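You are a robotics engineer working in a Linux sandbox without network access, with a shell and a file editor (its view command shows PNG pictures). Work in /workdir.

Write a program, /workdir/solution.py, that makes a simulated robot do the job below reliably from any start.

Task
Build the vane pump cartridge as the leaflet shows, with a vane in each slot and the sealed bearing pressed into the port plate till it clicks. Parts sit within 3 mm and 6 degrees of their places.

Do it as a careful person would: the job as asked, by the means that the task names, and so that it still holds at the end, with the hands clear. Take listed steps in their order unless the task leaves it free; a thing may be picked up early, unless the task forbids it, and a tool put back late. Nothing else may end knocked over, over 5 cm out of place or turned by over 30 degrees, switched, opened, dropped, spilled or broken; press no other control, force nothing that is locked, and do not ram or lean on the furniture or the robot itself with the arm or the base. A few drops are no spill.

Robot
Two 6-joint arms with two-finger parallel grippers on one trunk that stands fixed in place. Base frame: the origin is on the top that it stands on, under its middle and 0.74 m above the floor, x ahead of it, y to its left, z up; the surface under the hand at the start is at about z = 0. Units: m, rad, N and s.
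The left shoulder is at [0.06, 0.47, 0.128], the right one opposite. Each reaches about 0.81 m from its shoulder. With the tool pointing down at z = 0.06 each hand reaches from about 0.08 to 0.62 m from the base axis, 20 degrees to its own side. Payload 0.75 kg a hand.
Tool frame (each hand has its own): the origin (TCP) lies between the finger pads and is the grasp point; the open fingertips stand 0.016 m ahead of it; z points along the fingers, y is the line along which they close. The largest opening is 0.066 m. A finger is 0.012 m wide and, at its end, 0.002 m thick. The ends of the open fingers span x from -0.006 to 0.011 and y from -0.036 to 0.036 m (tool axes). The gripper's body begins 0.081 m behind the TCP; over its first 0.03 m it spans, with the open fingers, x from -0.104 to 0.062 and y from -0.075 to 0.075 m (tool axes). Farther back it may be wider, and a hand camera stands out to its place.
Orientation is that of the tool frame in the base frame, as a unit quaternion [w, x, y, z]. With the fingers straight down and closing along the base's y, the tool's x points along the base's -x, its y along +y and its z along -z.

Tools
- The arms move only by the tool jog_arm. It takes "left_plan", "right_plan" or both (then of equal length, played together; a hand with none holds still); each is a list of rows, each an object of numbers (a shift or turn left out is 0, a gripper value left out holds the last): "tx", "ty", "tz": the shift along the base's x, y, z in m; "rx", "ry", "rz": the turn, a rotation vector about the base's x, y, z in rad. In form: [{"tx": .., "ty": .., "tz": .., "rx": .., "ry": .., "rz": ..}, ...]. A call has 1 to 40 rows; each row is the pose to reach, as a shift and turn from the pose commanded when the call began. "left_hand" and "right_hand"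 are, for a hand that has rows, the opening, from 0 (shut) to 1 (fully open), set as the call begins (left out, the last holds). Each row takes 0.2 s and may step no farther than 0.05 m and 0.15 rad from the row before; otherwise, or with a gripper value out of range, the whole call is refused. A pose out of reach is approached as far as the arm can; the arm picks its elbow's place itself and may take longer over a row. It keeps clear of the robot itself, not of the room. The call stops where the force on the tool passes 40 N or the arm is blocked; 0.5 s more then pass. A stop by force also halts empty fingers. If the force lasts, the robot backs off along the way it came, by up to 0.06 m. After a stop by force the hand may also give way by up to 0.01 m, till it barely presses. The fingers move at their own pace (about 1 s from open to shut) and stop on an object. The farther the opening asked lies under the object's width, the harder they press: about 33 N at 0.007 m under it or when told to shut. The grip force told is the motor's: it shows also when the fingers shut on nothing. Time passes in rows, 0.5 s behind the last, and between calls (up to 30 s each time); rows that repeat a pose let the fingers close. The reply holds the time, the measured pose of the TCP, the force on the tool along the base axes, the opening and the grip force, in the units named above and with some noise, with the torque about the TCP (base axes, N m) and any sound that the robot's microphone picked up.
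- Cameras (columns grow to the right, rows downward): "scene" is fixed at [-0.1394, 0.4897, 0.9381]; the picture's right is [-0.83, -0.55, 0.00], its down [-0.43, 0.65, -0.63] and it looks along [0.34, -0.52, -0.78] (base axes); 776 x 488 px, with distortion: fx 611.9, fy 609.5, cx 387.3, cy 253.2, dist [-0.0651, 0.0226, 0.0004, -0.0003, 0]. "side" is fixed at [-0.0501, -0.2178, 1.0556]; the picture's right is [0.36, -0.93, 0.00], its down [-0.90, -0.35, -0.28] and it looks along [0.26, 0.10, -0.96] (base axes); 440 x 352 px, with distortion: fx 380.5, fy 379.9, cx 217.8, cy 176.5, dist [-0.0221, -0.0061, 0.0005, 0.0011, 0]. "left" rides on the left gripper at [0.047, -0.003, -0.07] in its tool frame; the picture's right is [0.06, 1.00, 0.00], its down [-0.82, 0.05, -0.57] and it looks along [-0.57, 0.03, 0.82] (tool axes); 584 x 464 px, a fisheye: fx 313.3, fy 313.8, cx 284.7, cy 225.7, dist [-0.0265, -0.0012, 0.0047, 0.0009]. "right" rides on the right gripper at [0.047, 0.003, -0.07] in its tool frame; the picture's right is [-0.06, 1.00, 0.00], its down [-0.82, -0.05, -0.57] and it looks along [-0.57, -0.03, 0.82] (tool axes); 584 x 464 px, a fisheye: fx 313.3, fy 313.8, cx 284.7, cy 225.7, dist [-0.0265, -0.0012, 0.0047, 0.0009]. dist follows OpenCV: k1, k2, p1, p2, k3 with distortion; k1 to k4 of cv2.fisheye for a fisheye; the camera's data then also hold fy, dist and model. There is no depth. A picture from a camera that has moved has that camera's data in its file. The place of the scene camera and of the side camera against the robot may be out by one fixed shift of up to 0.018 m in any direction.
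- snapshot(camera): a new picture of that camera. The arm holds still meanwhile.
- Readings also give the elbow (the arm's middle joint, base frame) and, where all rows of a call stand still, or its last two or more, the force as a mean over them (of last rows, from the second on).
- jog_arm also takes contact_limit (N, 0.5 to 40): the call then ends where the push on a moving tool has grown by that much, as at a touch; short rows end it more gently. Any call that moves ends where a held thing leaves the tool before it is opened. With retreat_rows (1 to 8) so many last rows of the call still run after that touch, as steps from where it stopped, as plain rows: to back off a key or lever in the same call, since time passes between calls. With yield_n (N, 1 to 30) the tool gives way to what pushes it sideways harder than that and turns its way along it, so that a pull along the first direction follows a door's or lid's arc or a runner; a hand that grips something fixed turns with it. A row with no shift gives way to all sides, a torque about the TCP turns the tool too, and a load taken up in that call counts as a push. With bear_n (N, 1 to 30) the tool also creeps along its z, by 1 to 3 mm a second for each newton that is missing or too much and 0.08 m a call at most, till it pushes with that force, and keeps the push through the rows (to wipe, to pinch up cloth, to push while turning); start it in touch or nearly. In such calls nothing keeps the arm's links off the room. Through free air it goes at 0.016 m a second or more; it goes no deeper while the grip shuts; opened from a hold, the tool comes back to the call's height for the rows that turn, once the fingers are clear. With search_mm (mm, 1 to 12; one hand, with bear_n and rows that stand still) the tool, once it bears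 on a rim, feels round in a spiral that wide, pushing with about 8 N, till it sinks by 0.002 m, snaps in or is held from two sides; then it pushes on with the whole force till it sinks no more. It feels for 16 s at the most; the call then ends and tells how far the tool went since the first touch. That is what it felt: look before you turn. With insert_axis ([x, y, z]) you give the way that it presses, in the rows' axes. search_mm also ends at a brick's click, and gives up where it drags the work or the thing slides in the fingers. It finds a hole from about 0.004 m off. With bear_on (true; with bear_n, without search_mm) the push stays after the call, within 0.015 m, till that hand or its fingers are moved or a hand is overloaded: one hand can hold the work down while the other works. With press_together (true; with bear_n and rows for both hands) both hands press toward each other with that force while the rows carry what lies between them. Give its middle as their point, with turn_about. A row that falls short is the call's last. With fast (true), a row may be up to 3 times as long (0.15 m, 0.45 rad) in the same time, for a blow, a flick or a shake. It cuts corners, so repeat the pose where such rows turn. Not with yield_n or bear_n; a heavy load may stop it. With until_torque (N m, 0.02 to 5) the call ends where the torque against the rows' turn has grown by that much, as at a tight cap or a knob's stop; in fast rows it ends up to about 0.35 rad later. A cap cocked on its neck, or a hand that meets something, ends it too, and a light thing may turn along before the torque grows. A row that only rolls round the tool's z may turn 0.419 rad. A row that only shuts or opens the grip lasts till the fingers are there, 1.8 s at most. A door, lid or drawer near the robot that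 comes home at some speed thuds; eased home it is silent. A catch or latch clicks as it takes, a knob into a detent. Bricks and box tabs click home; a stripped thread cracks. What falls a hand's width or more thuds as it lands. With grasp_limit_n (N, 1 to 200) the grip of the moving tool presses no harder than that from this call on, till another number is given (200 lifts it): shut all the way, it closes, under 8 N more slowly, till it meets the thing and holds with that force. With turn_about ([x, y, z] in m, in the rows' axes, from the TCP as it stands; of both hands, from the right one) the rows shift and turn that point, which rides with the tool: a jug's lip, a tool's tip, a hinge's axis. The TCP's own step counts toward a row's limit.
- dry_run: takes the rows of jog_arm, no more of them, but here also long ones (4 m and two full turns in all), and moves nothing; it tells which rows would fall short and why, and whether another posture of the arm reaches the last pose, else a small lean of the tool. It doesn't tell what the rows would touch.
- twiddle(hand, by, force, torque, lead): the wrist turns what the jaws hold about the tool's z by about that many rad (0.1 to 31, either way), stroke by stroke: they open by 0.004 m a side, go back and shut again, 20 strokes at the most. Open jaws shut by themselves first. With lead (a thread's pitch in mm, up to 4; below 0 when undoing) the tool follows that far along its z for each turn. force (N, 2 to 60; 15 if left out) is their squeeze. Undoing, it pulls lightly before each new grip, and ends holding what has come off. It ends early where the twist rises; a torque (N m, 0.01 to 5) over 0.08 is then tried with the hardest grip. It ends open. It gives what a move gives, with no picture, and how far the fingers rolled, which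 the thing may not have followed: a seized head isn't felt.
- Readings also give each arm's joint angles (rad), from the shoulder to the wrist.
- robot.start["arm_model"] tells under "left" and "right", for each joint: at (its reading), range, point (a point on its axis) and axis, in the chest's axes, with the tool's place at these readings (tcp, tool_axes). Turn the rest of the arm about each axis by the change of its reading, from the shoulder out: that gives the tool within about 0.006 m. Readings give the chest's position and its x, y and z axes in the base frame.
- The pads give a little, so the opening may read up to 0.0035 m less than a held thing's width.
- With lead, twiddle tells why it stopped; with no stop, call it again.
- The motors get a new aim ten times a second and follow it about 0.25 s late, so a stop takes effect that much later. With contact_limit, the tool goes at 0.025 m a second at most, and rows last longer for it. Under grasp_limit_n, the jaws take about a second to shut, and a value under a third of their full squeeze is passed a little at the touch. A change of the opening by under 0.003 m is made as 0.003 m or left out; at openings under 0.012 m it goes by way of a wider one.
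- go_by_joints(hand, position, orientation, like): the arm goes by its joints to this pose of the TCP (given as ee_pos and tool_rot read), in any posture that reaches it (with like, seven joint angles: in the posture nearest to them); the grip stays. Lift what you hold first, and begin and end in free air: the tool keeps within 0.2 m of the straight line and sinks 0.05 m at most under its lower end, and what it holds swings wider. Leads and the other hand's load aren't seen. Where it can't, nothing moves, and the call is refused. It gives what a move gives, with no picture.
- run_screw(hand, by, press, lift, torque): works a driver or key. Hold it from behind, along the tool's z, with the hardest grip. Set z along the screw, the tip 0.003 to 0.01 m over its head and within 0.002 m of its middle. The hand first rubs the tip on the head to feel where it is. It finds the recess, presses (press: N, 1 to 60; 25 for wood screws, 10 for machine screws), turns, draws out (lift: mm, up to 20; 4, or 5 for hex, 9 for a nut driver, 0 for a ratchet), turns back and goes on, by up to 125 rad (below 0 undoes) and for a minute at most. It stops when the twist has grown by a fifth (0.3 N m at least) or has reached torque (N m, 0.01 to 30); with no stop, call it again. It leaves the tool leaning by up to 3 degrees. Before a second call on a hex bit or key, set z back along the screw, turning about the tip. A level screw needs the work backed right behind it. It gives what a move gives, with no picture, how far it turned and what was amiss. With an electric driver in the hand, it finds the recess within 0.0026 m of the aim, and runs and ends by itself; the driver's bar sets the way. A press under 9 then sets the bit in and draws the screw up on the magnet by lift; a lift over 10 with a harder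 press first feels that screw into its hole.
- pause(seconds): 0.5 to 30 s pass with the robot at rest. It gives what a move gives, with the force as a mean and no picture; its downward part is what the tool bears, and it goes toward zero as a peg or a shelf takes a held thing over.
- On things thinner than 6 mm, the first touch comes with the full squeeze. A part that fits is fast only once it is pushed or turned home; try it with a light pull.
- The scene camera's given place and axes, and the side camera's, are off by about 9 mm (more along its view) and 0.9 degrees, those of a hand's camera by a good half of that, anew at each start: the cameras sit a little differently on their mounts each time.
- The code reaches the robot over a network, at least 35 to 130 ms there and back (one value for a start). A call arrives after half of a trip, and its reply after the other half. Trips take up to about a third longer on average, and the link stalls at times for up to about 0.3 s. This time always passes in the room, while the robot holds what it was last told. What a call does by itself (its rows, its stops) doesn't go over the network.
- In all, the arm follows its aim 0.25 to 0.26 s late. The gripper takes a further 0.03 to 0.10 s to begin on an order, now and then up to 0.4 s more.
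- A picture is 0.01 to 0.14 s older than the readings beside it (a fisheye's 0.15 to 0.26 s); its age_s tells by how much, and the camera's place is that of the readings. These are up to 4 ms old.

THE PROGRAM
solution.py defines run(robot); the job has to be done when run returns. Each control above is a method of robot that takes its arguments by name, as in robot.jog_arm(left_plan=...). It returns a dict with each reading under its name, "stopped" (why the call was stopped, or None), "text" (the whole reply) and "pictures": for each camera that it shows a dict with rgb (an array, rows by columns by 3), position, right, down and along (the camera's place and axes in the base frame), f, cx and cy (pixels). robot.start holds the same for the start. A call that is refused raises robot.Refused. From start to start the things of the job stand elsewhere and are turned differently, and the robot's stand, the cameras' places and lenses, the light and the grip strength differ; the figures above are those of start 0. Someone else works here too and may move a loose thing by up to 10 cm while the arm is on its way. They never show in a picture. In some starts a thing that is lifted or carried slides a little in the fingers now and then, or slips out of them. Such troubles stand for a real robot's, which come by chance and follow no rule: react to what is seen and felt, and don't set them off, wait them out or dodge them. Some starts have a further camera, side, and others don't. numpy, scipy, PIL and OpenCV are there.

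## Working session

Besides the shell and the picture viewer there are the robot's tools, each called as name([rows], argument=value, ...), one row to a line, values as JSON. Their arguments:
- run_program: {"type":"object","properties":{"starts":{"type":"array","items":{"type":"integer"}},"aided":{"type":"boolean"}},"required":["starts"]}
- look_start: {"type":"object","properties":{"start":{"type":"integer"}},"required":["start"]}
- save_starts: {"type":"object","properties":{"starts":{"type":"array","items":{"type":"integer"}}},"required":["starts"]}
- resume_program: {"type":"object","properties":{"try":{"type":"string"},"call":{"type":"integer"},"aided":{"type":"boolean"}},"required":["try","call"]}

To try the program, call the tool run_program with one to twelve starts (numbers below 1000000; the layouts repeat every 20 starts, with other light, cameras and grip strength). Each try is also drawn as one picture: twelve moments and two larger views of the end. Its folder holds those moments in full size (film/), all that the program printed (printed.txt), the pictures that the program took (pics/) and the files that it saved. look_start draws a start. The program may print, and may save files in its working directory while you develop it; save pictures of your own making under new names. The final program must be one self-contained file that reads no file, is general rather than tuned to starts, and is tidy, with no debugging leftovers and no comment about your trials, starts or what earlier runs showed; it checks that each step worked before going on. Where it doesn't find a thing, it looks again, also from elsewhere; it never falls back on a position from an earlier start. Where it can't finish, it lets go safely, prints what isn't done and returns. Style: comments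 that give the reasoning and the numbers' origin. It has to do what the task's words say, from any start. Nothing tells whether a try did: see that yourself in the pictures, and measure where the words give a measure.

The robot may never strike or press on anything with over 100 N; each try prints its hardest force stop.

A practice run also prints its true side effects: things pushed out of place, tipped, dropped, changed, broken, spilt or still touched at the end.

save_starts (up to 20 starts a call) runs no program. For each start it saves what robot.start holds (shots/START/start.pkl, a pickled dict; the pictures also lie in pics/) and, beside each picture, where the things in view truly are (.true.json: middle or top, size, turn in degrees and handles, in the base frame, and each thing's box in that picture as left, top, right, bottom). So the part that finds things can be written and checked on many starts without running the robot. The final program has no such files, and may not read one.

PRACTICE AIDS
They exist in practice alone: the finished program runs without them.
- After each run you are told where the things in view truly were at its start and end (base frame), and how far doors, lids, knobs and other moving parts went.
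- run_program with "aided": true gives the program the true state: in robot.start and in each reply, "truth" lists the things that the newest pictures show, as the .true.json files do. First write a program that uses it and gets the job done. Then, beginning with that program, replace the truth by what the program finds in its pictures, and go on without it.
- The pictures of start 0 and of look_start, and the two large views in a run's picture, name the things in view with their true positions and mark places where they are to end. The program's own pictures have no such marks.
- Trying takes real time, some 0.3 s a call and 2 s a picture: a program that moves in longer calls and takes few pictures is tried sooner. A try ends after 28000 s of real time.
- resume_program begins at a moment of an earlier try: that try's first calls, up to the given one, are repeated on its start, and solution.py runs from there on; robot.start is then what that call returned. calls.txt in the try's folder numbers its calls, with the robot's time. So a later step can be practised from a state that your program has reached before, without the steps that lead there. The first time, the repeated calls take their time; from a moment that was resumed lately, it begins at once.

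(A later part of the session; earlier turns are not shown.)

```bash
cd /workdir/dev; cat p1_geom.py p2_vision.py
```

```text
"""Builds the vane pump cartridge: cam ring, rotor, six vanes, port plate, bearing.

The fits have a few tenths of a millimetre of play, while the arms' readings are off by
millimetres and degrees.  So everything is measured with the hand cameras, by fitting
edge models of the parts to the pictures, and each part is steered relative to its seat.
"""
from collections import Counter
from functools import lru_cache
from itertools import chain, product

import cv2
import numpy as np
from scipy.optimize import least_squares
from scipy.spatial import ConvexHull
from scipy.spatial.transform import Rotation

MM = 1e-3
DEG = np.pi / 180
UNITS = np.repeat([MM, DEG], 3)        # of a shift and a turn
UP = np.array([0.0, 0.0, 1.0])


# --------------------------------------------------------------------------------------
# Rigid motions, as 4 x 4 matrices in metres
# --------------------------------------------------------------------------------------

def pose(turn=None, place=None):
    T = np.eye(4)
    if turn is not None:
        T[:3, :3] = turn
    if place is not None:
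        T[:3, 3] = place
    return T


def inverse(T):
    return pose(T[:3, :3].T, -T[:3, :3].T @ T[:3, 3])


def apply(T, points):
    return np.asarray(points) @ T[:3, :3].T + T[:3, 3]


def rot(vector):
    return cv2.Rodrigues(np.array(vector, float))[0]


def rotvec(T):
    return Rotation.from_matrix(T[:3, :3]).as_rotvec()


def shift(x=0.0, y=0.0, z=0.0):
    return pose(None, [x, y, z])


def spin(angle):
    return pose(rot([0, 0, angle]))


def pitch(angle):
    return pose(rot([0, angle, 0]))


def twist(x):
    """The pose with shift x[:3] and rotation vector x[3:]."""
    return pose(rot(x[3:6]), x[:3])


def untwist(T):
    return np.r_[T[:3, 3], rotvec(T)]


def yaw_of(T):
    return np.arctan2(T[1, 0], T[0, 0])


def tilt_of(T):
    return np.arccos(np.clip(T[2, 2], -1, 1))


def wrap(angle, period=2 * np.pi):
    return (angle + period / 2) % period - period / 2


def norm(v):
    return float(np.linalg.norm(v))


def rigid(T):
    """T without the skew that rounding leaves, which would grow as poses are chained."""
    u, _, vt = np.linalg.svd(T[:3, :3])
    return pose(u @ vt, T[:3, 3])


def levelled(T):
    """T set upright, if it is so within what a fit can tell."""
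    return pose(spin(yaw_of(T))[:3, :3], T[:3, 3]) if tilt_of(T) < 5 * DEG else T


def blend(A, B, t):
    """The pose a fraction t of the way from A to B."""
    return pose(rot(t * rotvec(B @ inverse(A))) @ A[:3, :3], A[:3, 3] + t * (B[:3, 3] - A[:3, 3]))


# --------------------------------------------------------------------------------------
# Edge models.  Sizes are in mm, as measured from close pictures of the parts from many
# sides.  A part's frame has its origin in the middle of its underside, z up.
# --------------------------------------------------------------------------------------

def arc(radius, z, n, at=(0, 0), span=(0, 360), radius_y=None):
    """n points and their tangents along a level circle or ellipse."""
    ry = radius if radius_y is None else radius_y
    a = (span[0] + (span[1] - span[0]) * (np.arange(n) + 0.5) / n) * DEG
    tangent = np.c_[-radius * np.sin(a), ry * np.cos(a), np.zeros(n)]
    return np.c_[at[0] + radius * np.cos(a), at[1] + ry * np.sin(a), np.full(n, z),
                 tangent / np.linalg.norm(tangent, axis=1)[:, None]]


def line(a, b, n):
    a, b = np.array(a, float), np.array(b, float)
    t = (np.arange(n)[:, None] + 0.5) / n
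    return np.c_[a + t * (b - a), np.tile((b - a) / norm(b - a), (n, 1))]


def rectangle(a, b, z, na, nb, corner=0.0):
    return np.vstack([line((corner - a, s * b, z), (a - corner, s * b, z), na) for s in (1, -1)]
                     + [line((s * a, corner - b, z), (s * a, b - corner, z), nb) for s in (1, -1)])


def moved(edges, T):
    return np.c_[apply(T, edges[:, :3] * MM) / MM, edges[:, 3:] @ T[:3, :3].T]


def repeated(edges, times):
    """The edges, repeated evenly round the z axis."""
    return np.vstack([moved(edges, spin(2 * np.pi * k / times)) for k in range(times)])


def ports(z):
    """The two kidney-shaped oil ports that both brass plates have."""
    ends = [line((22.3 * np.cos(a), 22.3 * np.sin(a), z), (28.9 * np.cos(a), 28.9 * np.sin(a), z), 3)
            for a in (-65.8 * DEG, -34.1 * DEG)]
    return repeated(np.vstack([arc(r, z, 6, span=(-65.8, -34.1)) for r in (22.3, 28.9)] + ends), 2)


def bore(angle):
    """The radius of the cam ring's oval bore, at that angle from the line of its holes."""
    return 1 / np.hypot(np.cos(angle) / 29.05, np.sin(angle) / 32.8)


def in_cylinder(P, radius, z0, z1, x=0.0):
    return ((P[..., 0] - x) ** 2 + P[..., 1] ** 2 < radius ** 2) & (P[..., 2] > z0) & (P[..., 2] < z1)


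def in_box(P, a, b, z0, z1):
    return (abs(P[..., 0]) < a) & (abs(P[..., 1]) < b) & (P[..., 2] > z0) & (P[..., 2] < z1)


class Model:
    """What can be seen of a thing.

    top: level edges seen from anywhere above, for searching.  more: further edges.
    posts: upright cylinders (radius, z0, z1, x, points), whose outline depends on the view.
    solid: tells which points are inside; a little undersize, so that no edge hides itself.
    period: the turn about z after which the thing looks the same (0: any).
    disc: whether it is round, seen from above.  rests: other ways in which it can lie.
    ledges: the heights of its faces on which a fallen part may come to lie.
    """

    def __init__(self, name, top, more=(), posts=(), solid=None, period=0.0, disc=False, rests=(), ledges=()):
        self.name, self.ledges = name, ledges
        self.top = np.vstack(top)
        self.edges = np.vstack([self.top, *more])
        self.posts, self.solid, self.period = posts, solid, period
        self.disc, self.rests = disc, [np.eye(4), *rests]
        self.low, self.high = self.edges[:, :3].min(0), self.edges[:, :3].max(0)
        self.middle = (self.low + self.high) / 2 * MM
        # Points all over the thing (m), to keep the hand away from.
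        self.cloud = np.vstack([self.edges] + [arc(r, z, 10, at=(x, 0)) for r, z0, z1, x, _ in posts
                                               for z in np.linspace(z0, z1 + 2, 9)])[:, :3] * MM

    def bottom(self, T):
        """The height (m) of its lowest point, in the pose T."""
        return apply(T, self.cloud)[:, 2].min()

    def covers(self, P):
        """Whether points (mm) lie over or under the thing."""
        if self.disc:
            return np.hypot(P[..., 0], P[..., 1]) < self.high[0]
        return ((P[..., :2] > self.low[:2]) & (P[..., :2] < self.high[:2])).all(-1)

    def outline(self, eye):
        parts = [self.edges]
        for radius, z0, z1, x, n in self.posts:
            towards = np.arctan2(eye[1], eye[0] - x)
            aside = np.arccos(radius / max(np.hypot(eye[1], eye[0] - x), radius))
            for a in (towards - aside, towards + aside):
                foot = (x + radius * np.cos(a), radius * np.sin(a))
                parts.append(line((*foot, z0), (*foot, z1), n))
        return np.vstack(parts)


class Vane(Model):
    """A vane, with those lengths along x, y and z.  It is black, so only its outline shows: that
    of a block with edges chamfered by 1 mm."""

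    def __init__(self, *size):
        half = np.array(size) / 2
        self.corners = np.array([signs * (half - 1 + face) + [0, 0, half[2]]
                                 for signs in product((1, -1), repeat=3) for face in np.eye(3)])
        self.hull = ConvexHull(self.corners)
        super().__init__("vane", [rectangle(*half[:2], z, 5, 3) for z in (0, half[2], size[2])], period=np.pi,
                         solid=lambda P: in_box(P, *(half[:2] - 0.7), 0.7, size[2] - 0.7))

    def outline(self, eye):
        front = self.hull.equations @ [*eye, 1] > 0
        rim = [self.corners[np.delete(self.hull.simplices[facet], k)]
               for facet, k in zip(*np.nonzero(front[:, None] & ~front[self.hull.neighbors]))]
        return np.vstack([line(a, b, max(int(norm(b - a)), 5)) for a, b in rim if norm(b - a) > 2])


class Toppled(Model):
    """A round part that lies on its rim, its top towards +x.  standing: those of its edges that
    look the same however far it has rolled; lying: their pose."""

    def __init__(self, standing, lying, rests):
        self.standing, self.lying = standing, lying
        edges = self.outline(1000 * UP)
        upper = edges[:, 2] > lying[2, 3] / MM - 1
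        super().__init__(standing.name, [edges[upper]], [edges[~upper]], period=2 * np.pi, rests=rests,
                         solid=lambda P: standing.solid(apply(inverse(lying), P * MM) / MM))

    def outline(self, eye):
        return moved(self.standing.outline(apply(inverse(self.lying), eye * MM) / MM), self.lying)


class Group:
    """Things that stand on one another, as one model in the frame of the first."""

    def __init__(self, things):
        self.members = [(t.model, inverse(things[0].T) @ t.T) for t in things]
        self.middle = things[0].model.middle

    def outline(self, eye):
        return np.vstack([moved(model.outline(apply(inverse(T), eye * MM) / MM), T) for model, T in self.members])

    def solid(self, P):
        return np.any([model.solid(apply(inverse(T), P * MM) / MM) for model, T in self.members], 0)


DECK = 46.0          # the face of the fixture's brass plate, over the bench
PIN_X, PIN_TOP = 35.5, 83.0
RING_H = 24.0
STUB, ROTOR_FACE, SHAFT_TOP = 14.0, 38.0, 72.0
PLATE_H, BOSS_TOP, SEAT_FLOOR = 6.0, 19.0, 14.0
BEARING_H = 10.0
VANE_W, VANE_T, VANE_H = 14.0, 4.8, 24.0
VANE_R = 20.2        # a seated vane's middle, from the rotor's axis
RACK_FLOOR, RACK_PITCH = 4.0, 32.0


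def fixture_solid(P):
    return (in_cylinder(P, 41.6, 0, DECK - 0.6) | in_cylinder(P, 43.6, 0, 35) | in_cylinder(P, 50.1, 0, 21.5)
            | in_box(P, 69.5, 69.5, 0, 9.7) | in_cylinder(abs(P), 2.7, 0, PIN_TOP - 2, PIN_X)
            | in_cylinder(abs(P) - [58.7, 58.7, 0], 6, 0, 17))


def ring_solid(P):
    return in_cylinder(P, 41.5, 0.3, RING_H - 0.4) & ((P[..., 0] / 29.4) ** 2 + (P[..., 1] / 33.2) ** 2 > 1)


def rotor_solid(P):
    return in_cylinder(P, 26.3, STUB + 0.3, ROTOR_FACE - 0.3) | in_cylinder(P, 5.6, 0.5, SHAFT_TOP - 1)


def plate_solid(P):
    return (in_cylinder(P, 41.6, 0.3, PLATE_H - 0.3)
            | in_cylinder(P, 17.3, 1, BOSS_TOP - 0.4) & ~in_cylinder(P, 15.4, SEAT_FLOOR - 0.4, BOSS_TOP + 1))


FIXTURE = Model(
    "fixture",
    top=[arc(42, DECK - 0.3, 110), arc(6.4, DECK - 1, 16), ports(DECK), rectangle(69.9, 69.9, 10.05, 36, 36, 3),
         repeated(arc(8.45, 10.45, 12, at=(58.75, 58.75)), 4)],
    more=[arc(50.6, 21.9, 70), arc(42, 38.15, 60), rectangle(70, 70, -0.5, 30, 30, 3)],
    posts=[(3, DECK + 1, PIN_TOP - 3, s * PIN_X, 14) for s in (1, -1)],
    solid=fixture_solid, period=np.pi, ledges=(10, DECK, PIN_TOP))
RING = Model(
    "cam ring",
    top=[arc(42, RING_H, 110), arc(29.05, RING_H, 90, radius_y=32.8), repeated(arc(3.55, RING_H, 14, at=(PIN_X, 0)), 2)],
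    posts=[(42, 2, RING_H - 2, 0, 8)], solid=ring_solid, period=np.pi, disc=True, ledges=(RING_H,))
ROTOR = Model(
    "rotor",
    top=[repeated(np.vstack([arc(27, ROTOR_FACE, 10, span=(8, 52)), line((12.5, -2, ROTOR_FACE), (12.5, 2, ROTOR_FACE), 2)]
                            + [line((13.5, y, ROTOR_FACE), (25.8, y, ROTOR_FACE), 7) for y in (3.05, -3.05)]), 6)],
    more=[repeated(np.vstack([arc(27, STUB + 1, 6, span=(8, 52))]
                             + [line((26.8, y, STUB + 2), (26.8, y, ROTOR_FACE - 1), 6) for y in (2.65, -2.65)]), 6)],
    posts=[(27, STUB + 2, ROTOR_FACE - 1, 0, 8), (5.9, ROTOR_FACE + 1, SHAFT_TOP - 2, 0, 18)],
    solid=rotor_solid, period=np.pi / 3, disc=True,
    rests=[shift(z=2.8 * MM) @ pitch(33 * DEG)])           # tipped off its stub, onto its rim
PLATE = Model(
    "port plate",
    top=[arc(42, PLATE_H, 110), repeated(arc(3.35, PLATE_H, 14, at=(PIN_X - 0.3, 0)), 2), ports(PLATE_H),
         arc(18, BOSS_TOP - 0.7, 44), arc(15.2, BOSS_TOP, 30), arc(6.6, SEAT_FLOOR - 0.3, 16)],
    more=[arc(42, 0.7, 70)], solid=plate_solid, period=np.pi, disc=True, ledges=(PLATE_H,))
BEARING = Model(
    "bearing",
    top=[arc(14, BEARING_H - 1, 36), arc(11.9, BEARING_H, 44), arc(8.5, BEARING_H, 36), arc(6.15, BEARING_H, 24)],
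    more=[arc(14, 0.3, 30)], posts=[(14, 1, BEARING_H - 1, 0, 5)],
    solid=lambda P: in_cylinder(P, 13.6, 0.3, BEARING_H - 1.1) | in_cylinder(P, 12, 0.3, BEARING_H - 0.3), disc=True)
RACK = Model(
    "vane rack",
    top=[rectangle(99.7, 19.9, 12, 80, 16)], more=[rectangle(99.7, 19.9, 0, 40, 8)],
    solid=lambda P: in_box(P, 99.3, 19.5, 0.3, 11.7), period=np.pi, ledges=(12,))
BLOCK = Model(
    "rotor block",
    top=[rectangle(35, 35, 16, 24, 24), arc(6.5, 16, 16)], more=[rectangle(35, 35, 0, 16, 16)],
    solid=lambda P: in_box(P, 34.6, 34.6, 0.3, 15.7), period=np.pi / 2, ledges=(16,))
VANE = Vane(VANE_W, VANE_T, VANE_H)
FLAT_VANE, EDGEWISE_VANE = Vane(VANE_H, VANE_W, VANE_T), Vane(VANE_H, VANE_T, VANE_W)
TOPPLED_ROTOR = Toppled(
    Model("rotor", [arc(26.8, STUB + 0.3, 70), arc(26.8, ROTOR_FACE - 0.3, 70), arc(5.6, 0.3, 14), arc(5.6, SHAFT_TOP - 0.3, 14)],
          posts=[*ROTOR.posts, (5.9, 1, STUB - 1, 0, 6)], solid=rotor_solid),
    lying=shift(z=27 * MM) @ pitch(90 * DEG) @ shift(z=-(STUB + ROTOR_FACE) / 2 * MM),
    rests=[shift(z=6.3 * MM) @ pitch(32 * DEG)])           # further over, onto the end of its shaft
# For each way in which a part that has fallen over may lie: the part, and how it is turned to stand.
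FALLEN = {model: (VANE, shift(z=VANE_H / 2 * MM) @ spin(yaw * DEG) @ pitch(-90 * DEG) @ shift(*-model.middle))
          for model, yaw in ((FLAT_VANE, 90), (EDGEWISE_VANE, 0))}
FALLEN[TOPPLED_ROTOR] = (ROTOR, inverse(TOPPLED_ROTOR.lying))
# The leaflet's frame is in the middle of its lower edge, x pointing to its back.
LEAFLET_SLOPE = np.array([186.0, 0, 265.0])
LEAFLET = Model("leaflet", [line(t * LEAFLET_SLOPE - [0, 210, 0], t * LEAFLET_SLOPE + [0, 210, 0], 30) for t in np.linspace(0, 1, 20)])
# The robot's own mast: its foot, its joint and its pole, which leans back.
MAST = Model("mast", [arc(54, z, 30) for z in (10, 25, 40)] + [arc(42, z, 24) for z in (55, 70, 85, 100)]
             + [arc(25, z, 16, at=(0.2 * (100 - z), 0)) for z in range(115, 400, 15)], disc=True)
# And the foot of each arm, with the turret on it.
FOOT = Model("foot", [arc(108, 5, 60)] + [arc(70, z, 36) for z in range(20, 170, 15)], disc=True)


def finger_model(width):
    """The outlines of the two fingers in the tool's frame, at that opening (mm)."""
    edges = []
    for s in (1, -1):
        h = 1.023 * width / 2           # touching the deck shows the readings to be that much small
        edges += [line((-3.0, s * (h + 0.15), 14), (-24.9, s * (h + 6.26), -46.4), 40),
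                  line((8.2, s * (h + 3.25), 14), (14.15, s * (h + 16.14), -15.7), 30),
                  line((-1, s * (h - 0.12), 16), (6, s * (h - 0.12), 16), 8)]
    return Model("fingers", edges)


# --------------------------------------------------------------------------------------
# Pictures, and fitting the models to them
# --------------------------------------------------------------------------------------

class View:
    """A picture with its lens and its colour gradients.

    T is the camera's pose in the base frame; free marks the pixels that no finger covers.
    """

    def __init__(self, picture):
        self.rgb = picture["rgb"]
        self.h, self.w = self.rgb.shape[:2]
        self.f = np.array([picture["f"], picture.get("fy", picture["f"])])
        self.c = np.array([picture["cx"], picture["cy"]])
        self.k = np.r_[picture.get("dist", ()), np.zeros(5)]
        self.fisheye = picture.get("model") == "fisheye"
        self.T = rigid(pose(np.c_[picture["right"], picture["down"], picture["along"]], picture["position"]))
        self.free = np.ones((self.h, self.w), bool)
        # Steel and bench are about equally bright, so two colour differences join the brightness.
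        r, g, b = np.moveaxis(self.rgb.astype(np.float32), 2, 0)
        self.channels = cv2.GaussianBlur(np.dstack([(r + g + b) / 3, 1.2 * (g - r), 0.8 * (b - (r + g) / 2)]), (0, 0), 0.8)

    def project(self, P):
        """Pixels of points given in the camera's frame."""
        k = self.k
        if self.fisheye:
            r = np.hypot(P[..., 0], P[..., 1]) + 1e-12
            t = np.arctan2(r, P[..., 2])
            bent = t * (1 + t ** 2 * (k[0] + t ** 2 * (k[1] + t ** 2 * (k[2] + t ** 2 * k[3]))))
            return P[..., :2] * (bent / r)[..., None] * self.f + self.c
        xy = P[..., :2] / np.maximum(P[..., 2:], 1e-3)
        r2 = np.minimum((xy ** 2).sum(-1, keepdims=True), 2.0)
        return xy * (1 + r2 * (k[0] + r2 * k[1])) * self.f + self.c

    def ray(self, uv):
        """The direction of a pixel; the lens's few per cent of distortion do not matter here."""
        xy = (np.asarray(uv) - self.c) / self.f
        d = norm(xy) + 1e-12
        t = d if self.fisheye else np.arctan(d)
        return np.r_[xy / d * np.sin(t), np.cos(t)]

    def sees(self, uv):
        i = np.round(uv).astype(int)
        inside = (i[..., 0] > 4) & (i[..., 0] < self.w - 5) & (i[..., 1] > 4) & (i[..., 1] < self.h - 5)
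        return inside & self.free[i[..., 1].clip(0, self.h - 1), i[..., 0].clip(0, self.w - 1)]

    def colours(self, T, points):
        """The colours at those of a thing's points (mm) that are in view."""
        uv = self.project(apply(inverse(self.T) @ T, np.asarray(points)[:, :3] * MM))
        i = np.round(uv[self.sees(uv)]).astype(int)
        return self.rgb[i[:, 1], i[:, 0]].astype(float)

    def brassiness(self, T, points):
        """The share of those points that show brass.  Its red is twice its blue, while the
        bench and all other things are about grey."""
        colours = self.colours(T, points)
        return float((colours[:, 0] > 1.45 * colours[:, 2] + 3).sum()) / max(len(colours), 1)

    def greyness(self, T, points):
        """The share of those points that are as grey as a vane's top: no brass, and not as
        near to the picture's white as brass comes in a glare."""
        red, _, blue = self.colours(T, points).T
        white = np.percentile(self.rgb[self.free, 0], 99.5)
        return float((red < np.minimum(1.33 * blue + 3, 0.79 * white)).sum()) / len(points)

    def blackness(self, brightness):
        """From 0 to 1.  A vane has 0.2 to 0.7 of the brightness of the bench, which fills most
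        of a picture."""
        return np.clip(3 - brightness / (0.3 * np.median(self.channels[self.free, 0])), 0, 1)

    # These two take 9 MB a view, so they are kept only for the view in use.
    @lru_cache(maxsize=1)
    def gradients(self):
        return gradients(self.channels)

    @lru_cache(maxsize=1)
    def field(self):
        return cv2.GaussianBlur(edge_field(*self.gradients(), self.free), (0, 0), 1.5)

    def nearest_edges(self, uv, normal, reach):
        """Along each normal, the best edge within reach (px): its offset and a weight up to 1."""
        steps = np.arange(-reach - 1, reach + 1.01, 0.5)
        at = (uv[:, None] + steps[None, :, None] * normal[:, None]).astype(np.float32)
        gx, gy = (cv2.remap(g, at[..., 0], at[..., 1], cv2.INTER_CUBIC) for g in self.gradients())
        nx, ny = normal[:, 0, None, None], normal[:, 1, None, None]
        across = np.linalg.norm(gx * nx + gy * ny, axis=2)
        strength = np.maximum(across - np.linalg.norm(gy * nx - gx * ny, axis=2), 0)
        strength[:, 1:-1] *= (across[:, 1:-1] >= across[:, :-2]) & (across[:, 1:-1] > across[:, 2:])
        strength[:, [0, -1]] = 0
        # Grain gives gradients of 1 to 2 grey levels a pixel, a part's edge 4 and more.
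        j = (strength / (strength + 4) * np.exp(-(steps / reach) ** 2)).argmax(1).clip(1, len(steps) - 2)
        i = np.arange(len(uv))
        before, peak, after = across[i, j - 1], across[i, j], across[i, j + 1]
        between = np.clip(0.5 * (before - after) / np.minimum(before - 2 * peak + after, -1e-6), -1, 1)
        return steps[j] + 0.5 * between, strength[i, j] ** 2 / (strength[i, j] ** 2 + 9)


def gradients(image):
    return cv2.Scharr(image, cv2.CV_32F, 1, 0) / 32, cv2.Scharr(image, cv2.CV_32F, 0, 1) / 32


def edge_field(gx, gy, valid):
    """Cosine and sine of twice the edge's direction, fading out for faint edges."""
    xx, yy, xy = (gx * gx).sum(2), (gy * gy).sum(2), (gx * gy).sum(2)
    return np.dstack([xx - yy, 2 * xy]) * (valid / (xx + yy + 12)).astype(np.float32)[..., None]


def visible_edges(view, model, T, others=()):
    """The model's edge points (m) that the view shows, with their pixels and normals there.

    others: (model, pose) of further things that may stand in the way.
    """
    seen = inverse(view.T) @ T
    eye = inverse(seen)[:3, 3] / MM
    edges = model.outline(eye)
    uv = view.project(apply(seen, edges[:, :3] * MM))
    keep = view.sees(uv)
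    edges, uv = edges[keep], uv[keep]
    sight = eye - edges[:, :3]
    sight /= np.linalg.norm(sight, axis=1)[:, None]
    trail = edges[:, None, :3] + sight[:, None] * np.arange(1.5, 90, 2.0)[None, :, None]
    keep = np.ones(len(edges), bool)
    for other, where in [(model, T), *others]:
        if other.solid:
            keep &= ~other.solid(apply(inverse(where) @ T, trail * MM) / MM).any(1)
    edges, uv = edges[keep], uv[keep]
    along = view.project(apply(seen, (edges[:, :3] + 0.1 * edges[:, 3:]) * MM)) - uv
    along /= np.linalg.norm(along, axis=1)[:, None] + 1e-12
    return edges[:, :3] * MM, uv, np.c_[along[:, 1], -along[:, 0]]


class Fit:
    """A pose measured in a view.  score: the share of the visible edge points that lie on an
    edge of the picture; count: their number; information: the pose's inverse covariance."""

    def __init__(self, view, T, score=0.0, count=0, information=None):
        self.view, self.seen = view, inverse(view.T) @ T
        self.score, self.count, self.information = score, count, information

    @property
    def T(self):
        return self.view.T @ self.seen


def fit(view, model, T, spread, others=(), reach=6, prior=None):
    """Moves the model from T till its edges lie on the picture's.

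    spread: how far (3 shifts in mm, 3 turns in degrees; the model's axes) it may lie from
    prior, or else from T.  The search narrows from reach pixels to 1.5.
    """
    prior = T if prior is None else prior
    pull = np.diag(1 / (np.asarray(spread) * np.repeat([MM, DEG], 3)) ** 2)
    to_camera = inverse(view.T)
    for r in [r for r in (14, 10, 8, 6, 4, 3, 2) if r <= reach] + [1.5, 1.5]:
        P, uv, normal = visible_edges(view, model, T, others)
        if len(P) < 12:
            return Fit(view, T)
        offset, weight = view.nearest_edges(uv, normal, r)
        target = (uv * normal).sum(1) + offset
        for _ in range(3):
            nudged = np.array([apply(to_camera @ T @ N, P) for N in NUDGES])
            errors = (view.project(nudged) * normal).sum(2) - target
            error, slope = errors[0], (errors[1:] - errors[0]).T / 1e-5
            w = weight / (1 + (error / (0.35 * r)) ** 2)
            # Neighbouring points err alike, so each counts as good to a pixel only, or worse
            # while the search is still wide.
            information = slope.T @ (slope * w[:, None]) / (r / 1.5)
            drift = untwist(inverse(prior) @ T)
            T = T @ twist(-np.linalg.solve(information + pull, slope.T @ (w * error) / (r / 1.5) + pull @ drift))
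    return Fit(view, T, float((weight * (abs(error) < 1.2)).mean()), len(P), information)


NUDGES = [np.eye(4)] + [twist(1e-5 * e) for e in np.eye(6)]


def doubled(normal):
    """Normals in the form that edge_field has: cosine and sine of twice their angle."""
    return np.c_[normal[:, 0] ** 2 - normal[:, 1] ** 2, 2 * normal.prod(1)]


def further_turn(view, model, T):
    """How far, up to 20 degrees, a round part is turned from T about its axis.  Its rim fits at
    any turn, so only the edges that run across it count: those of its holes and slots."""
    radial = abs((model.top[:, :2] * model.top[:, 3:5]).sum(1)) > 0.3 * np.hypot(*model.top[:, :2].T)
    marks = Model(model.name, [model.top[radial]], solid=model.solid)

    def agreement(angle):
        _, uv, normal = visible_edges(view, marks, T @ spin(angle))
        i = np.round(uv).astype(int)
        return (view.field()[i[:, 1], i[:, 0]] * doubled(normal)).sum()

    # One hole in its place gives 6 to 9, chance up to 2.
    return max(np.arange(-20, 21) * DEG, key=lambda angle: agreement(angle) - 10 * abs(angle))


def slide(view, model, T, reach, others=()):
    """Slides the model's outline over the picture by up to reach pixels, to where it fits best."""
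    _, uv, normal = visible_edges(view, model, T, others)
    if len(uv) < 12:
        return Fit(view, T)
    low = np.floor(uv.min(0)).astype(int)
    cell = np.round(uv).astype(int) - low
    stencil = np.zeros((cell[:, 1].max() + 1, cell[:, 0].max() + 1, 2), np.float32)
    np.add.at(stencil, (cell[:, 1], cell[:, 0]), doubled(normal))
    field = cv2.copyMakeBorder(view.field(), reach, reach, reach, reach, cv2.BORDER_CONSTANT)
    window = field[low[1]:low[1] + stencil.shape[0] + 2 * reach, low[0]:low[0] + stencil.shape[1] + 2 * reach]
    _, best, _, at = cv2.minMaxLoc(cv2.matchTemplate(window, stencil, cv2.TM_CCORR))
    middle = uv.mean(0)
    swing = pose(rot(np.cross(view.ray(middle), view.ray(middle + at - reach))))
    moved = apply(view.T @ swing @ inverse(view.T) @ T, model.middle) - apply(T, model.middle)
    return Fit(view, pose(None, moved) @ T, best / len(uv), len(uv))


def fit_best(view, model, guesses, spread, reach, others=(), keep=3):
    """Slides each guess into place, fits the most promising ones and returns the best fit."""
    slid = sorted(((slide(view, model, T, reach, others), T) for T in guesses), key=lambda s: -s[0].score)
    fits = [fit(view, model, s.T, spread, others, prior=T) for s, T in slid[:keep]]
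    return max(fits, key=lambda f: f.score)


def turned(T, period, step):
    """T at turns about its z, step degrees apart, over one period."""
    return [T @ spin(a) for a in np.arange(0, max(period, 1e-6) - 1e-9, step * DEG)]


class Plan:
    """A picture redrawn as a plan at any height, to search for things on: of the square that
    reaches half (m) to each side of the point middle."""
    CELL = 1.5 * MM

    def __init__(self, view, middle, half):
        self.x, self.y = np.meshgrid(*(np.arange(c - half, c + half, self.CELL, dtype=np.float32) for c in middle))
        self.view, self.levels = view, {}

    def level(self, z):
        if z not in self.levels:
            view = self.view
            P = apply(inverse(view.T), np.dstack([self.x, self.y, np.full_like(self.x, z * MM)]))
            uv = view.project(P).astype(np.float32)
            valid = cv2.erode((view.sees(uv) & (P[..., 2] > 0)).astype(np.uint8), np.ones((3, 3), np.uint8))
            image = cv2.GaussianBlur(cv2.remap(view.channels, uv[..., 0], uv[..., 1], cv2.INTER_LINEAR), (0, 0), 0.6)
            self.levels[z] = cv2.GaussianBlur(edge_field(*gradients(image), valid), (0, 0), 0.9)
        return self.levels[z]

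    def match(self, edges):
        """How well level edges (mm) fit when centred on each cell."""
        half = int(np.hypot(edges[:, 0], edges[:, 1]).max() * MM / self.CELL) + 2
        heights = np.round(edges[:, 2] / 6) * 6
        score = np.zeros(self.x.shape, np.float32)
        for height in np.unique(heights):
            some = edges[heights == height]
            cell = np.round(some[:, :2] * MM / self.CELL).astype(int) + half
            stencil = np.zeros((2 * half + 1, 2 * half + 1, 2), np.float32)
            np.add.at(stencil, (cell[:, 1], cell[:, 0]), np.c_[some[:, 4] ** 2 - some[:, 3] ** 2, -2 * some[:, 3] * some[:, 4]])
            field = cv2.copyMakeBorder(self.level(height), *[half] * 4, cv2.BORDER_CONSTANT)
            score += cv2.matchTemplate(field, stencil, cv2.TM_CCORR)
        return score / len(edges)

    def under(self, model, T):
        """The cells that a thing covers."""
        return model.covers(apply(inverse(T), np.dstack([self.x, self.y, np.zeros_like(self.x)])) / MM)

    def search(self, model, rest, cells):
        """The two likeliest (score, pose) of the model lying as in pose rest on one of the cells."""
        edges = repeated(model.top, 17) if model.disc else model.top
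        if model.disc:
            yaws = [0.0] if tilt_of(rest) < DEG else np.arange(0, 360, 20) * DEG
        else:
            yaws = np.arange(0, model.period, 6 / norm(model.high[:2]))     # its corners move by 6 mm a step
        best, best_yaw = np.full(cells.shape, -1.0), np.zeros(cells.shape)
        for yaw in yaws:
            score = self.match(moved(edges, spin(yaw) @ rest))
            better = cells & (score > best)
            best[better], best_yaw[better] = score[better], yaw
        found = []
        for _ in range(2):
            i, j = np.unravel_index(best.argmax(), best.shape)
            found.append((best[i, j], shift(self.x[i, j], self.y[i, j]) @ spin(best_yaw[i, j]) @ rest))
            cv2.circle(best, (int(j), int(i)), 16, -1.0, -1)
        return found
```

```bash
cd /workdir/dev; cat p3_arm.py
```

```text
# --------------------------------------------------------------------------------------
# The arms
# --------------------------------------------------------------------------------------

# Link sizes and joint ranges as robot.start["arm_model"] gives them.
UPPER_ARM, ELBOW_OFFSET, FOREARM, HAND = 0.3, 0.05955, 0.3, 0.1998
FULL_REACH = np.hypot(UPPER_ARM, ELBOW_OFFSET) + FOREARM
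JOINT_LOW = np.array([-3.054, -1.815, 0.035, -3.054, -1.833, -3.054])
JOINT_HIGH = np.array([3.054, 1.222, 3.107, 3.054, 2.199, 3.054])
# A joint's reading falls short of its command by the sag under the arm's weight and by half
# its friction band; both measured by coming to one pose from either side (degrees, a joint;
# SAG and BAND_GROWTH per N m).
SAG = np.array([0, 0.155, 0.19, 0, 0, 0]) * DEG
BAND = np.array([0.19, 0.21, 0.21, 0.16, 0.08, 0.32]) * DEG
BAND_GROWTH = np.array([0, 0.063, 0.063, 0, 0, 0]) * DEG
MAX_OPENING = 66.0
TIP = np.array([2.6, 0, 16]) * MM                 # the middle of the fingers' ends, in the tool's frame
PADS = shift(*TIP - [0, 0, 7 * MM])               # the middle of what they grip with
DOWN = pose(np.diag([-1.0, 1.0, -1.0]))           # fingers down, the camera looking along +x


class Setback(Exception):
    """A step went wrong in a way that starting it afresh may mend."""


class Unfinished(Exception):
    """The job can't be finished."""


def turn_y(a):
    c, s = np.cos(a), np.sin(a)
    return np.array([[c, 0, s], [0, 1, 0], [-s, 0, c]])


def turn_z(a):
    c, s = np.cos(a), np.sin(a)
    return np.array([[c, -s, 0], [s, c, 0], [0, 0, 1]])


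def off_the_mast(T, distance=0.2):
    """T moved out to that distance from the mast; at 0.2 m the hand can turn freely."""
    return shift(*(T[:2, 3] * max(min(distance, 0.2) / norm(T[:2, 3]) - 1, 0))) @ T


class Arm:
    """One arm with its gripper and camera.  Poses are true ones, as far as calibrated."""

    def __init__(self, robot, side):
        self.robot, self.side = robot, side
        self.sense = 1 if side == "right" else -1          # the left arm's upright axes are mirrored
        self.shoulder = np.array([0.06, -0.47 * self.sense, 0.128])
        self.reply = robot.start
        self.aim = self.read_pose()                        # the pose last commanded
        self.errors = np.zeros(16)                         # see joint_errors and tool_at
        self.mount = inverse(self.aim) @ View(robot.start["pictures"][side]).T
        self.heard = ""
        self.wanted = self.q                               # the joint readings last asked for
        self.heading = np.zeros(6)                         # the way each joint last turned, -1 to 1
        self.lead, self.landings = np.zeros(6), 0          # what landing here has shown the command to lack
        self.intent, self.snags = self.aim, []             # where it is to work, and where that has failed

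    # ---- kinematics

    def links(self, q):
        """Joint places, joint axes and the tool's pose at joint angles q."""
        base = turn_z(self.sense * q[0])
        fore = base @ turn_y(q[1] + q[2])
        rolled = fore @ turn_z(self.sense * q[3])
        hand = rolled @ turn_y(q[4])
        elbow = self.shoulder + base @ turn_y(q[1]) @ [ELBOW_OFFSET, 0, UPPER_ARM]
        wrist = elbow + FOREARM * fore[:, 2]
        axes = [self.sense * UP, base[:, 1], base[:, 1], self.sense * fore[:, 2], rolled[:, 1], self.sense * hand[:, 2]]
        return (np.array([self.shoulder, self.shoulder, elbow, wrist, wrist, wrist]), np.array(axes),
                pose(hand @ turn_z(self.sense * q[5]), wrist + HAND * hand[:, 2]))

    def forward(self, q):
        return self.links(q)[2]

    def stretch(self, T):
        return norm(T[:3, 3] - HAND * T[:3, 2] - self.shoulder)

    def backward(self, T):
        """The joint angles for a tool pose, elbow up; out of reach, those that come nearest."""
        wrist = T[:3, 3] - HAND * T[:3, 2] - self.shoulder
        upper, d = FULL_REACH - FOREARM, min(norm(wrist), FULL_REACH - 0.002)
        bend = np.arccos((d * d - upper ** 2 - FOREARM ** 2) / (2 * upper * FOREARM))
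        kink = np.arctan2(ELBOW_OFFSET, UPPER_ARM)
        lift = (np.arctan2(np.hypot(*wrist[:2]), wrist[2]) - kink
                - np.arctan2(FOREARM * np.sin(bend), upper + FOREARM * np.cos(bend)))
        swing = np.arctan2(wrist[1], wrist[0])
        R = (turn_z(swing) @ turn_y(lift + bend + kink)).T @ T[:3, :3]
        return np.array([self.sense * swing, lift, bend + kink, self.sense * np.arctan2(R[1, 2], R[0, 2]),
                         np.arccos(np.clip(R[2, 2], -1, 1)), self.sense * np.arctan2(R[2, 1], -R[2, 0])])

    def weight_torques(self, q):
        """Guessed at 0.8 kg a link; the factors fitted to these torques make up for the guess."""
        places, axes, tool = self.links(q)
        middles = [(places[1] + places[2]) / 2, (places[2] + places[3]) / 2, (places[3] + tool[:3, 3]) / 2]
        torques = np.zeros(6)
        for j, first in ((1, 0), (2, 1), (3, 2), (4, 2)):
            lever = sum(middles[first:]) - (3 - first) * places[j]
            torques[j] = 0.8 * 9.81 * (lever[0] * axes[j, 1] - lever[1] * axes[j, 0])
        return torques

    def joint_errors(self, q, errors):
        """True minus read joint angles: an offset each, and four joints' give under the weight."""
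        return errors[:6] + np.r_[0, errors[6:10], 0] * self.weight_torques(q)

    def tool_at(self, q, errors=None):
        errors = self.errors if errors is None else errors
        return self.forward(q + self.joint_errors(q, errors)) @ twist(errors[10:])

    def joints_for(self, T):
        """The readings at which the tool is truly at T."""
        q = self.backward(T @ inverse(twist(self.errors[10:])))
        return q - self.joint_errors(q - self.joint_errors(q, self.errors), self.errors)

    def reaches(self, T):
        """Whether T is in reach, with room for corrections and away from a straight wrist."""
        if self.stretch(T) > FULL_REACH - 0.008:
            return False
        q = self.joints_for(T)
        return bool(np.all(q > JOINT_LOW + 0.1) and np.all(q < JOINT_HIGH - 0.1) and q[4] > 0.35 and q[2] > 0.5)

    def pulled_in(self, T):
        """T, or if it is out of reach the nearest pose at its height that is not."""
        for _ in range(3):              # the wrist bends only so far
            q = self.backward(T)
            T = pose(rot(min(JOINT_HIGH[4] - 0.12 - q[4], 0) * self.links(q)[1][4]) @ T[:3, :3], T[:3, 3])
        wrist = T[:3, 3] - HAND * T[:3, 2] - self.shoulder
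        keep = np.sqrt(max((FULL_REACH - 0.014) ** 2 - wrist[2] ** 2, 0.01)) / norm(wrist[:2])
        return shift(*(min(keep - 1, 0) * wrist[:2])) @ T

    def raised(self, T, height):
        """T, higher by that much (m), as far as the arm can."""
        T = shift(z=height) @ T
        return T if self.reaches(T) else self.pulled_in(T)

    # ---- readings

    def receive(self, reply):
        self.reply = reply
        self.heard += str(reply.get("heard", ""))

    def read_pose(self):
        w, x, y, z = self.reply[self.side + "_tool_rot"]
        return pose(Rotation.from_quat([x, y, z, w]).as_matrix(), self.reply[self.side + "_ee_pos"])

    @property
    def q(self):
        return self.backward(self.read_pose())

    @property
    def tool(self):
        return self.tool_at(self.q)

    @property
    def opening(self):
        return self.reply[self.side + "_grip_width"] / MM

    # ---- moving

    def take_command(self):
        """Commands the present pose outright, as rows only count from the last command."""
        self.aim = self.read_pose()
        try:
            self.receive(self.robot.go_by_joints(
                hand=self.side, position=self.reply[self.side + "_ee_pos"],
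                orientation=self.reply[self.side + "_tool_rot"], like=self.reply[self.side + "_joint angles"]))
        except self.robot.Refused:
            pass                        # the command is then the pose that was reached, to some millimetres
        self.wanted = self.q

    def call(self, aims, **options):
        """One jog_arm through the given commanded poses; tells why, if it ended early."""
        rows = [dict(zip(("tx", "ty", "tz", "rx", "ry", "rz"),
                         map(float, np.r_[T[:3, 3] - self.aim[:3, 3], rotvec(T @ inverse(self.aim))]))) for T in aims]
        try:
            self.receive(self.robot.jog_arm(**{self.side + "_plan": rows}, **options))
        except self.robot.Refused as refusal:
            raise Setback(refusal) from None
        self.aim = aims[-1]
        stopped = self.reply["stopped"] or next((key for key in self.reply if "out of reach" in key), None)
        if stopped:
            self.take_command()
        return stopped

    def command_for(self, q):
        """The pose to command so that the joints come to read q."""
        self.heading = np.clip(self.heading + (q - self.wanted) / (0.15 * DEG), -1, 1)
        self.wanted = q
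        torques = self.weight_torques(q)
        return self.forward(q - SAG * torques + (BAND + BAND_GROWTH * abs(torques)) * self.heading + self.lead)

    def follow(self, path, hold=1):
        """Goes through the joint readings in path, one a row."""
        aims = [self.aim]
        for q in path:
            a, b = aims[-1], self.command_for(q)
            n = int(max(norm(b[:3, 3] - a[:3, 3]) / 0.048, norm(rotvec(b @ inverse(a))) / 0.145)) + 1
            aims += [blend(a, b, (k + 1) / n) for k in range(n)]
        aims = aims[1:] + aims[-1:] * hold
        while aims:
            # A row's turn is counted from the call's start and has to stay under half a turn.
            n = next((k for k, T in enumerate(aims[:40]) if norm(rotvec(T @ inverse(self.aim))) > 2.9), 40)
            stopped = self.call(aims[:n])
            if stopped:
                raise Setback(stopped)
            aims = aims[n:]

    @property
    def target(self):
        return self.tool_at(self.wanted)

    def swing(self, a, b, step):
        """Joint readings from pose a to b, starting and ending gently, clear of the mast.  The
        hand turns about the upright, so what it holds stays level, and that way round in which
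        the last joint has room."""
        qa, qb = self.joints_for(a), self.joints_for(b)
        yaws = [np.arctan2(-T[0, 1], T[1, 1]) for T in (a, b)]
        turn = self.sense * ((qb - qa)[0] - (qb - qa)[5])
        turn += wrap(yaws[1] - yaws[0] - turn)
        leans = [spin(-yaw) @ T for yaw, T in zip(yaws, (a, b))]
        n = int(1.5 * max(norm(b[:3, 3] - a[:3, 3]) / step, abs(qb - qa).max() / min(0.16, 6 * step))) + 1
        path = []
        for t in np.arange(1, n) / n:
            t = t * t * (3 - 2 * t)
            T = spin(yaws[0] + t * turn) @ blend(*leans, t)
            T[:3, 3] = a[:3, 3] + t * (b[:3, 3] - a[:3, 3])
            q = self.joints_for(self.pulled_in(off_the_mast(T, min(norm(a[:2, 3]), norm(b[:2, 3])))))
            even = qa[5] + t * (qb[5] - qa[5])
            path.append(np.r_[q[:5], np.clip(even + wrap(q[5] - even), -2.98, 2.98)])
        return path + [qb]

    def move(self, *goals, step=0.04, hold=2):
        """Goes through the goals at up to step metres a row."""
        poses = [self.target, *goals]
        self.lead, self.landings = np.zeros(6), 0
        self.follow([q for a, b in zip(poses, poses[1:]) if norm(untwist(inverse(a) @ b)) > 1e-4
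                     for q in self.swing(a, b, step)] or [self.wanted], hold)

    def travel(self, goal, height, step=0.04):
        """Goes to goal with the fingertips at that height or more on the way."""
        ends = [self.raised(T, max(height - apply(T, TIP)[2], 0)) for T in (self.target, goal)]
        self.move(ends[0], off_the_mast(ends[0]), off_the_mast(ends[1]), ends[1], goal, step=step)

    def straight(self, a, b):
        """Joint readings from a to b in even rows of about 4 mm: the arm follows these
        smoothly, while it ignores much shorter ones or jumps at them."""
        n = max(round(norm(b[:3, 3] - a[:3, 3]) / 0.004), 1)
        return [self.joints_for(blend(a, b, (k + 1) / n)) for k in range(n)]

    def glide(self, dz, hold=1):
        """Goes straight up by dz (mm), or down."""
        self.follow(self.straight(self.target, shift(z=dz * MM) @ self.target), hold)

    def lag(self):
        """How far (mm) the hand is above where it is wanted."""
        return (self.tool - self.target)[2, 3] / MM

    def sink(self, depth, give=8):
        """Goes down by depth (mm), or till it is held up by give (mm).  The arm pushes with
        about 2 N for each millimetre that it is held up."""
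        free = self.lag()
        while depth > 1 and self.lag() - free < give:
            step = min(depth if depth < 11 else 8, give + 3 - max(self.lag() - free, 0))
            depth -= step
            self.glide(-step)
            log('  sink %.1f lag %.1f' % (step, self.lag() - free), (self.tool - self.target)[:2, 3] / MM, self.reply[self.side + '_force'])

    def feel(self):
        """Feels round for the hole that the held part has just missed, and follows it down."""
        if not self.call([self.aim] * 2, bear_n=5, search_mm=4, insert_axis=[0, 0, -1]):
            self.take_command()         # the search has moved the command, by an unknown amount

    def rise(self, height):
        """Takes the push off, and goes up by height (mm) from where the hand is."""
        top = self.target[2, 3] + (height + max(self.lag(), 0)) * MM

        def go():
            way = top - self.target[2, 3]
            self.follow([self.joints_for(self.raised(self.target, z)) for z in np.linspace(0, way, max(round(way / 0.004), 1) + 1)[1:]], hold=0)

        try:
            go()
        except Setback:             # coming off a thing that was pressed counts as losing it
            go()

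    def land(self, T, rise):
        """Comes down on T from rise (mm) above it.

        Friction makes small corrections hit or miss, but the same approach ends about 0.5 mm
        from the same place.  So each correction is a new landing, the joints that rest on the way
        down coming from one side each time.
        """
        top, here = shift(z=rise * MM) @ T, self.target
        up = shift(z=max(top[2, 3] - here[2, 3], 0)) @ here
        q = self.joints_for(top)
        hook = [q - t * np.array([1.0, 0, 0, 0.6, 0, 1.5]) * DEG for t in (1, 1, 0.5, 0, 0)]
        path = self.swing(here, up, 0.015) if up[2, 3] > here[2, 3] else []
        if norm(untwist(inverse(up) @ top) / UNITS) > 6:
            path += self.swing(up, top, 0.02)
        self.follow(path + hook + self.straight(top, T), hold=2)
        log('  land', self.landings, (self.tool - T)[:3, 3] / MM)
        if norm((self.tool - T)[:3, 3]) > 0.012:
            self.take_command()
            raise Setback("something is in the hand's way")
        # The lead is the mean of what the landings lacked; load and friction make up to 1.5 degrees.
        self.landings += 1
        self.lead = np.clip(self.lead + (self.wanted - self.q) / (self.landings + 0.2), -1.5 * DEG, 1.5 * DEG)

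    def grip(self, opening, rows=6):
        """Sets the opening (mm), the arm holding still."""
        self.call([self.aim] * rows, **{self.side + "_hand": float(np.clip(opening / MAX_OPENING, 0, 1))})

    # ---- looking

    def facing(self, point, yaw, lean, distance, angle=21 * DEG):
        """The tool pose from which the camera sees the point at that distance, and at that
        angle from the tool's axis.  At 21 degrees the picture is clearest of the fingers."""
        R = (spin(yaw) @ pitch(lean) @ DOWN)[:3, :3]
        return pose(R, point - R @ (distance * np.array([-np.sin(angle), 0, np.cos(angle)]) + self.mount[:3, 3]))

    def look(self):
        """A picture from the hand's camera, with the fingers masked."""
        view = View(self.robot.snapshot(camera=self.side)["pictures"][self.side])
        view.q, view.opening = self.q, self.opening
        view.arm, view.T = self, self.tool @ self.mount
        view.free = self.unhidden(view)
        return view

    def unhidden(self, view):
        """False on the fingers, and outside the lens's circle."""
        hidden = np.zeros((view.h, view.w), np.uint8)
        for s in (1, -1):
            corners = (np.array(FINGER) + [0, 1.023 * view.opening / 2, 0]) * [1, s, 1] * MM
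            for hull in (corners[:8], corners[4:]):
                between = np.concatenate([hull[:, None] * t + hull[None] * (1 - t) for t in (0.2, 0.5, 1)]).reshape(-1, 3)
                uv = view.project(apply(inverse(self.mount), between))
                cv2.fillConvexPoly(hidden, cv2.convexHull(np.round(uv).astype(np.int32)), 1)
        v, u = np.ogrid[:view.h, :view.w]
        hidden[np.hypot(u - view.c[0], v - view.c[1]) > 322] = 1
        return cv2.dilate(hidden, cv2.getStructuringElement(cv2.MORPH_ELLIPSE, (7, 7))) == 0

    def find_mount(self):
        """Measures where the camera sits from the open fingers' outlines.  The given place is off
        by some millimetres, twice as much along the view, and the direction by half a degree."""
        view = View(self.robot.snapshot(camera=self.side)["pictures"][self.side])
        view.T = self.mount
        fingers = finger_model(self.opening)
        guesses = [shift(*self.mount[:3, :3] @ off * MM) for off in product((-10, 0, 10), (-10, 0, 10), range(-28, 29, 4))]
        found = fit_best(view, fingers, guesses, (6, 6, 6, 0.3, 0.3, 0.3), 24, keep=6)
        if found.score < 0.82:          # the true place scores over 0.9, one that fits in part up to 0.75
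            return False
        self.mount = inverse(found.T) @ self.mount
        return True


# A finger's corners (mm; x, y from its inner face at the tip, z): at the tip, at the foot of
# the knuckle, and at its root.
FINGER = [(-2.4, 0, 16), (7.7, 0, 16), (7.7, 2.2, 16), (-2.4, 2.2, 16),
          (-14, 3, -17), (14.3, 3, -17), (14.3, 16.7, -17), (-14, 16.7, -17),
          (22, 3, -30), (24, 29, -26), (-34, 8, -70), (15, 4, -70), (15, 30, -70), (-34, 30, -70)]
```

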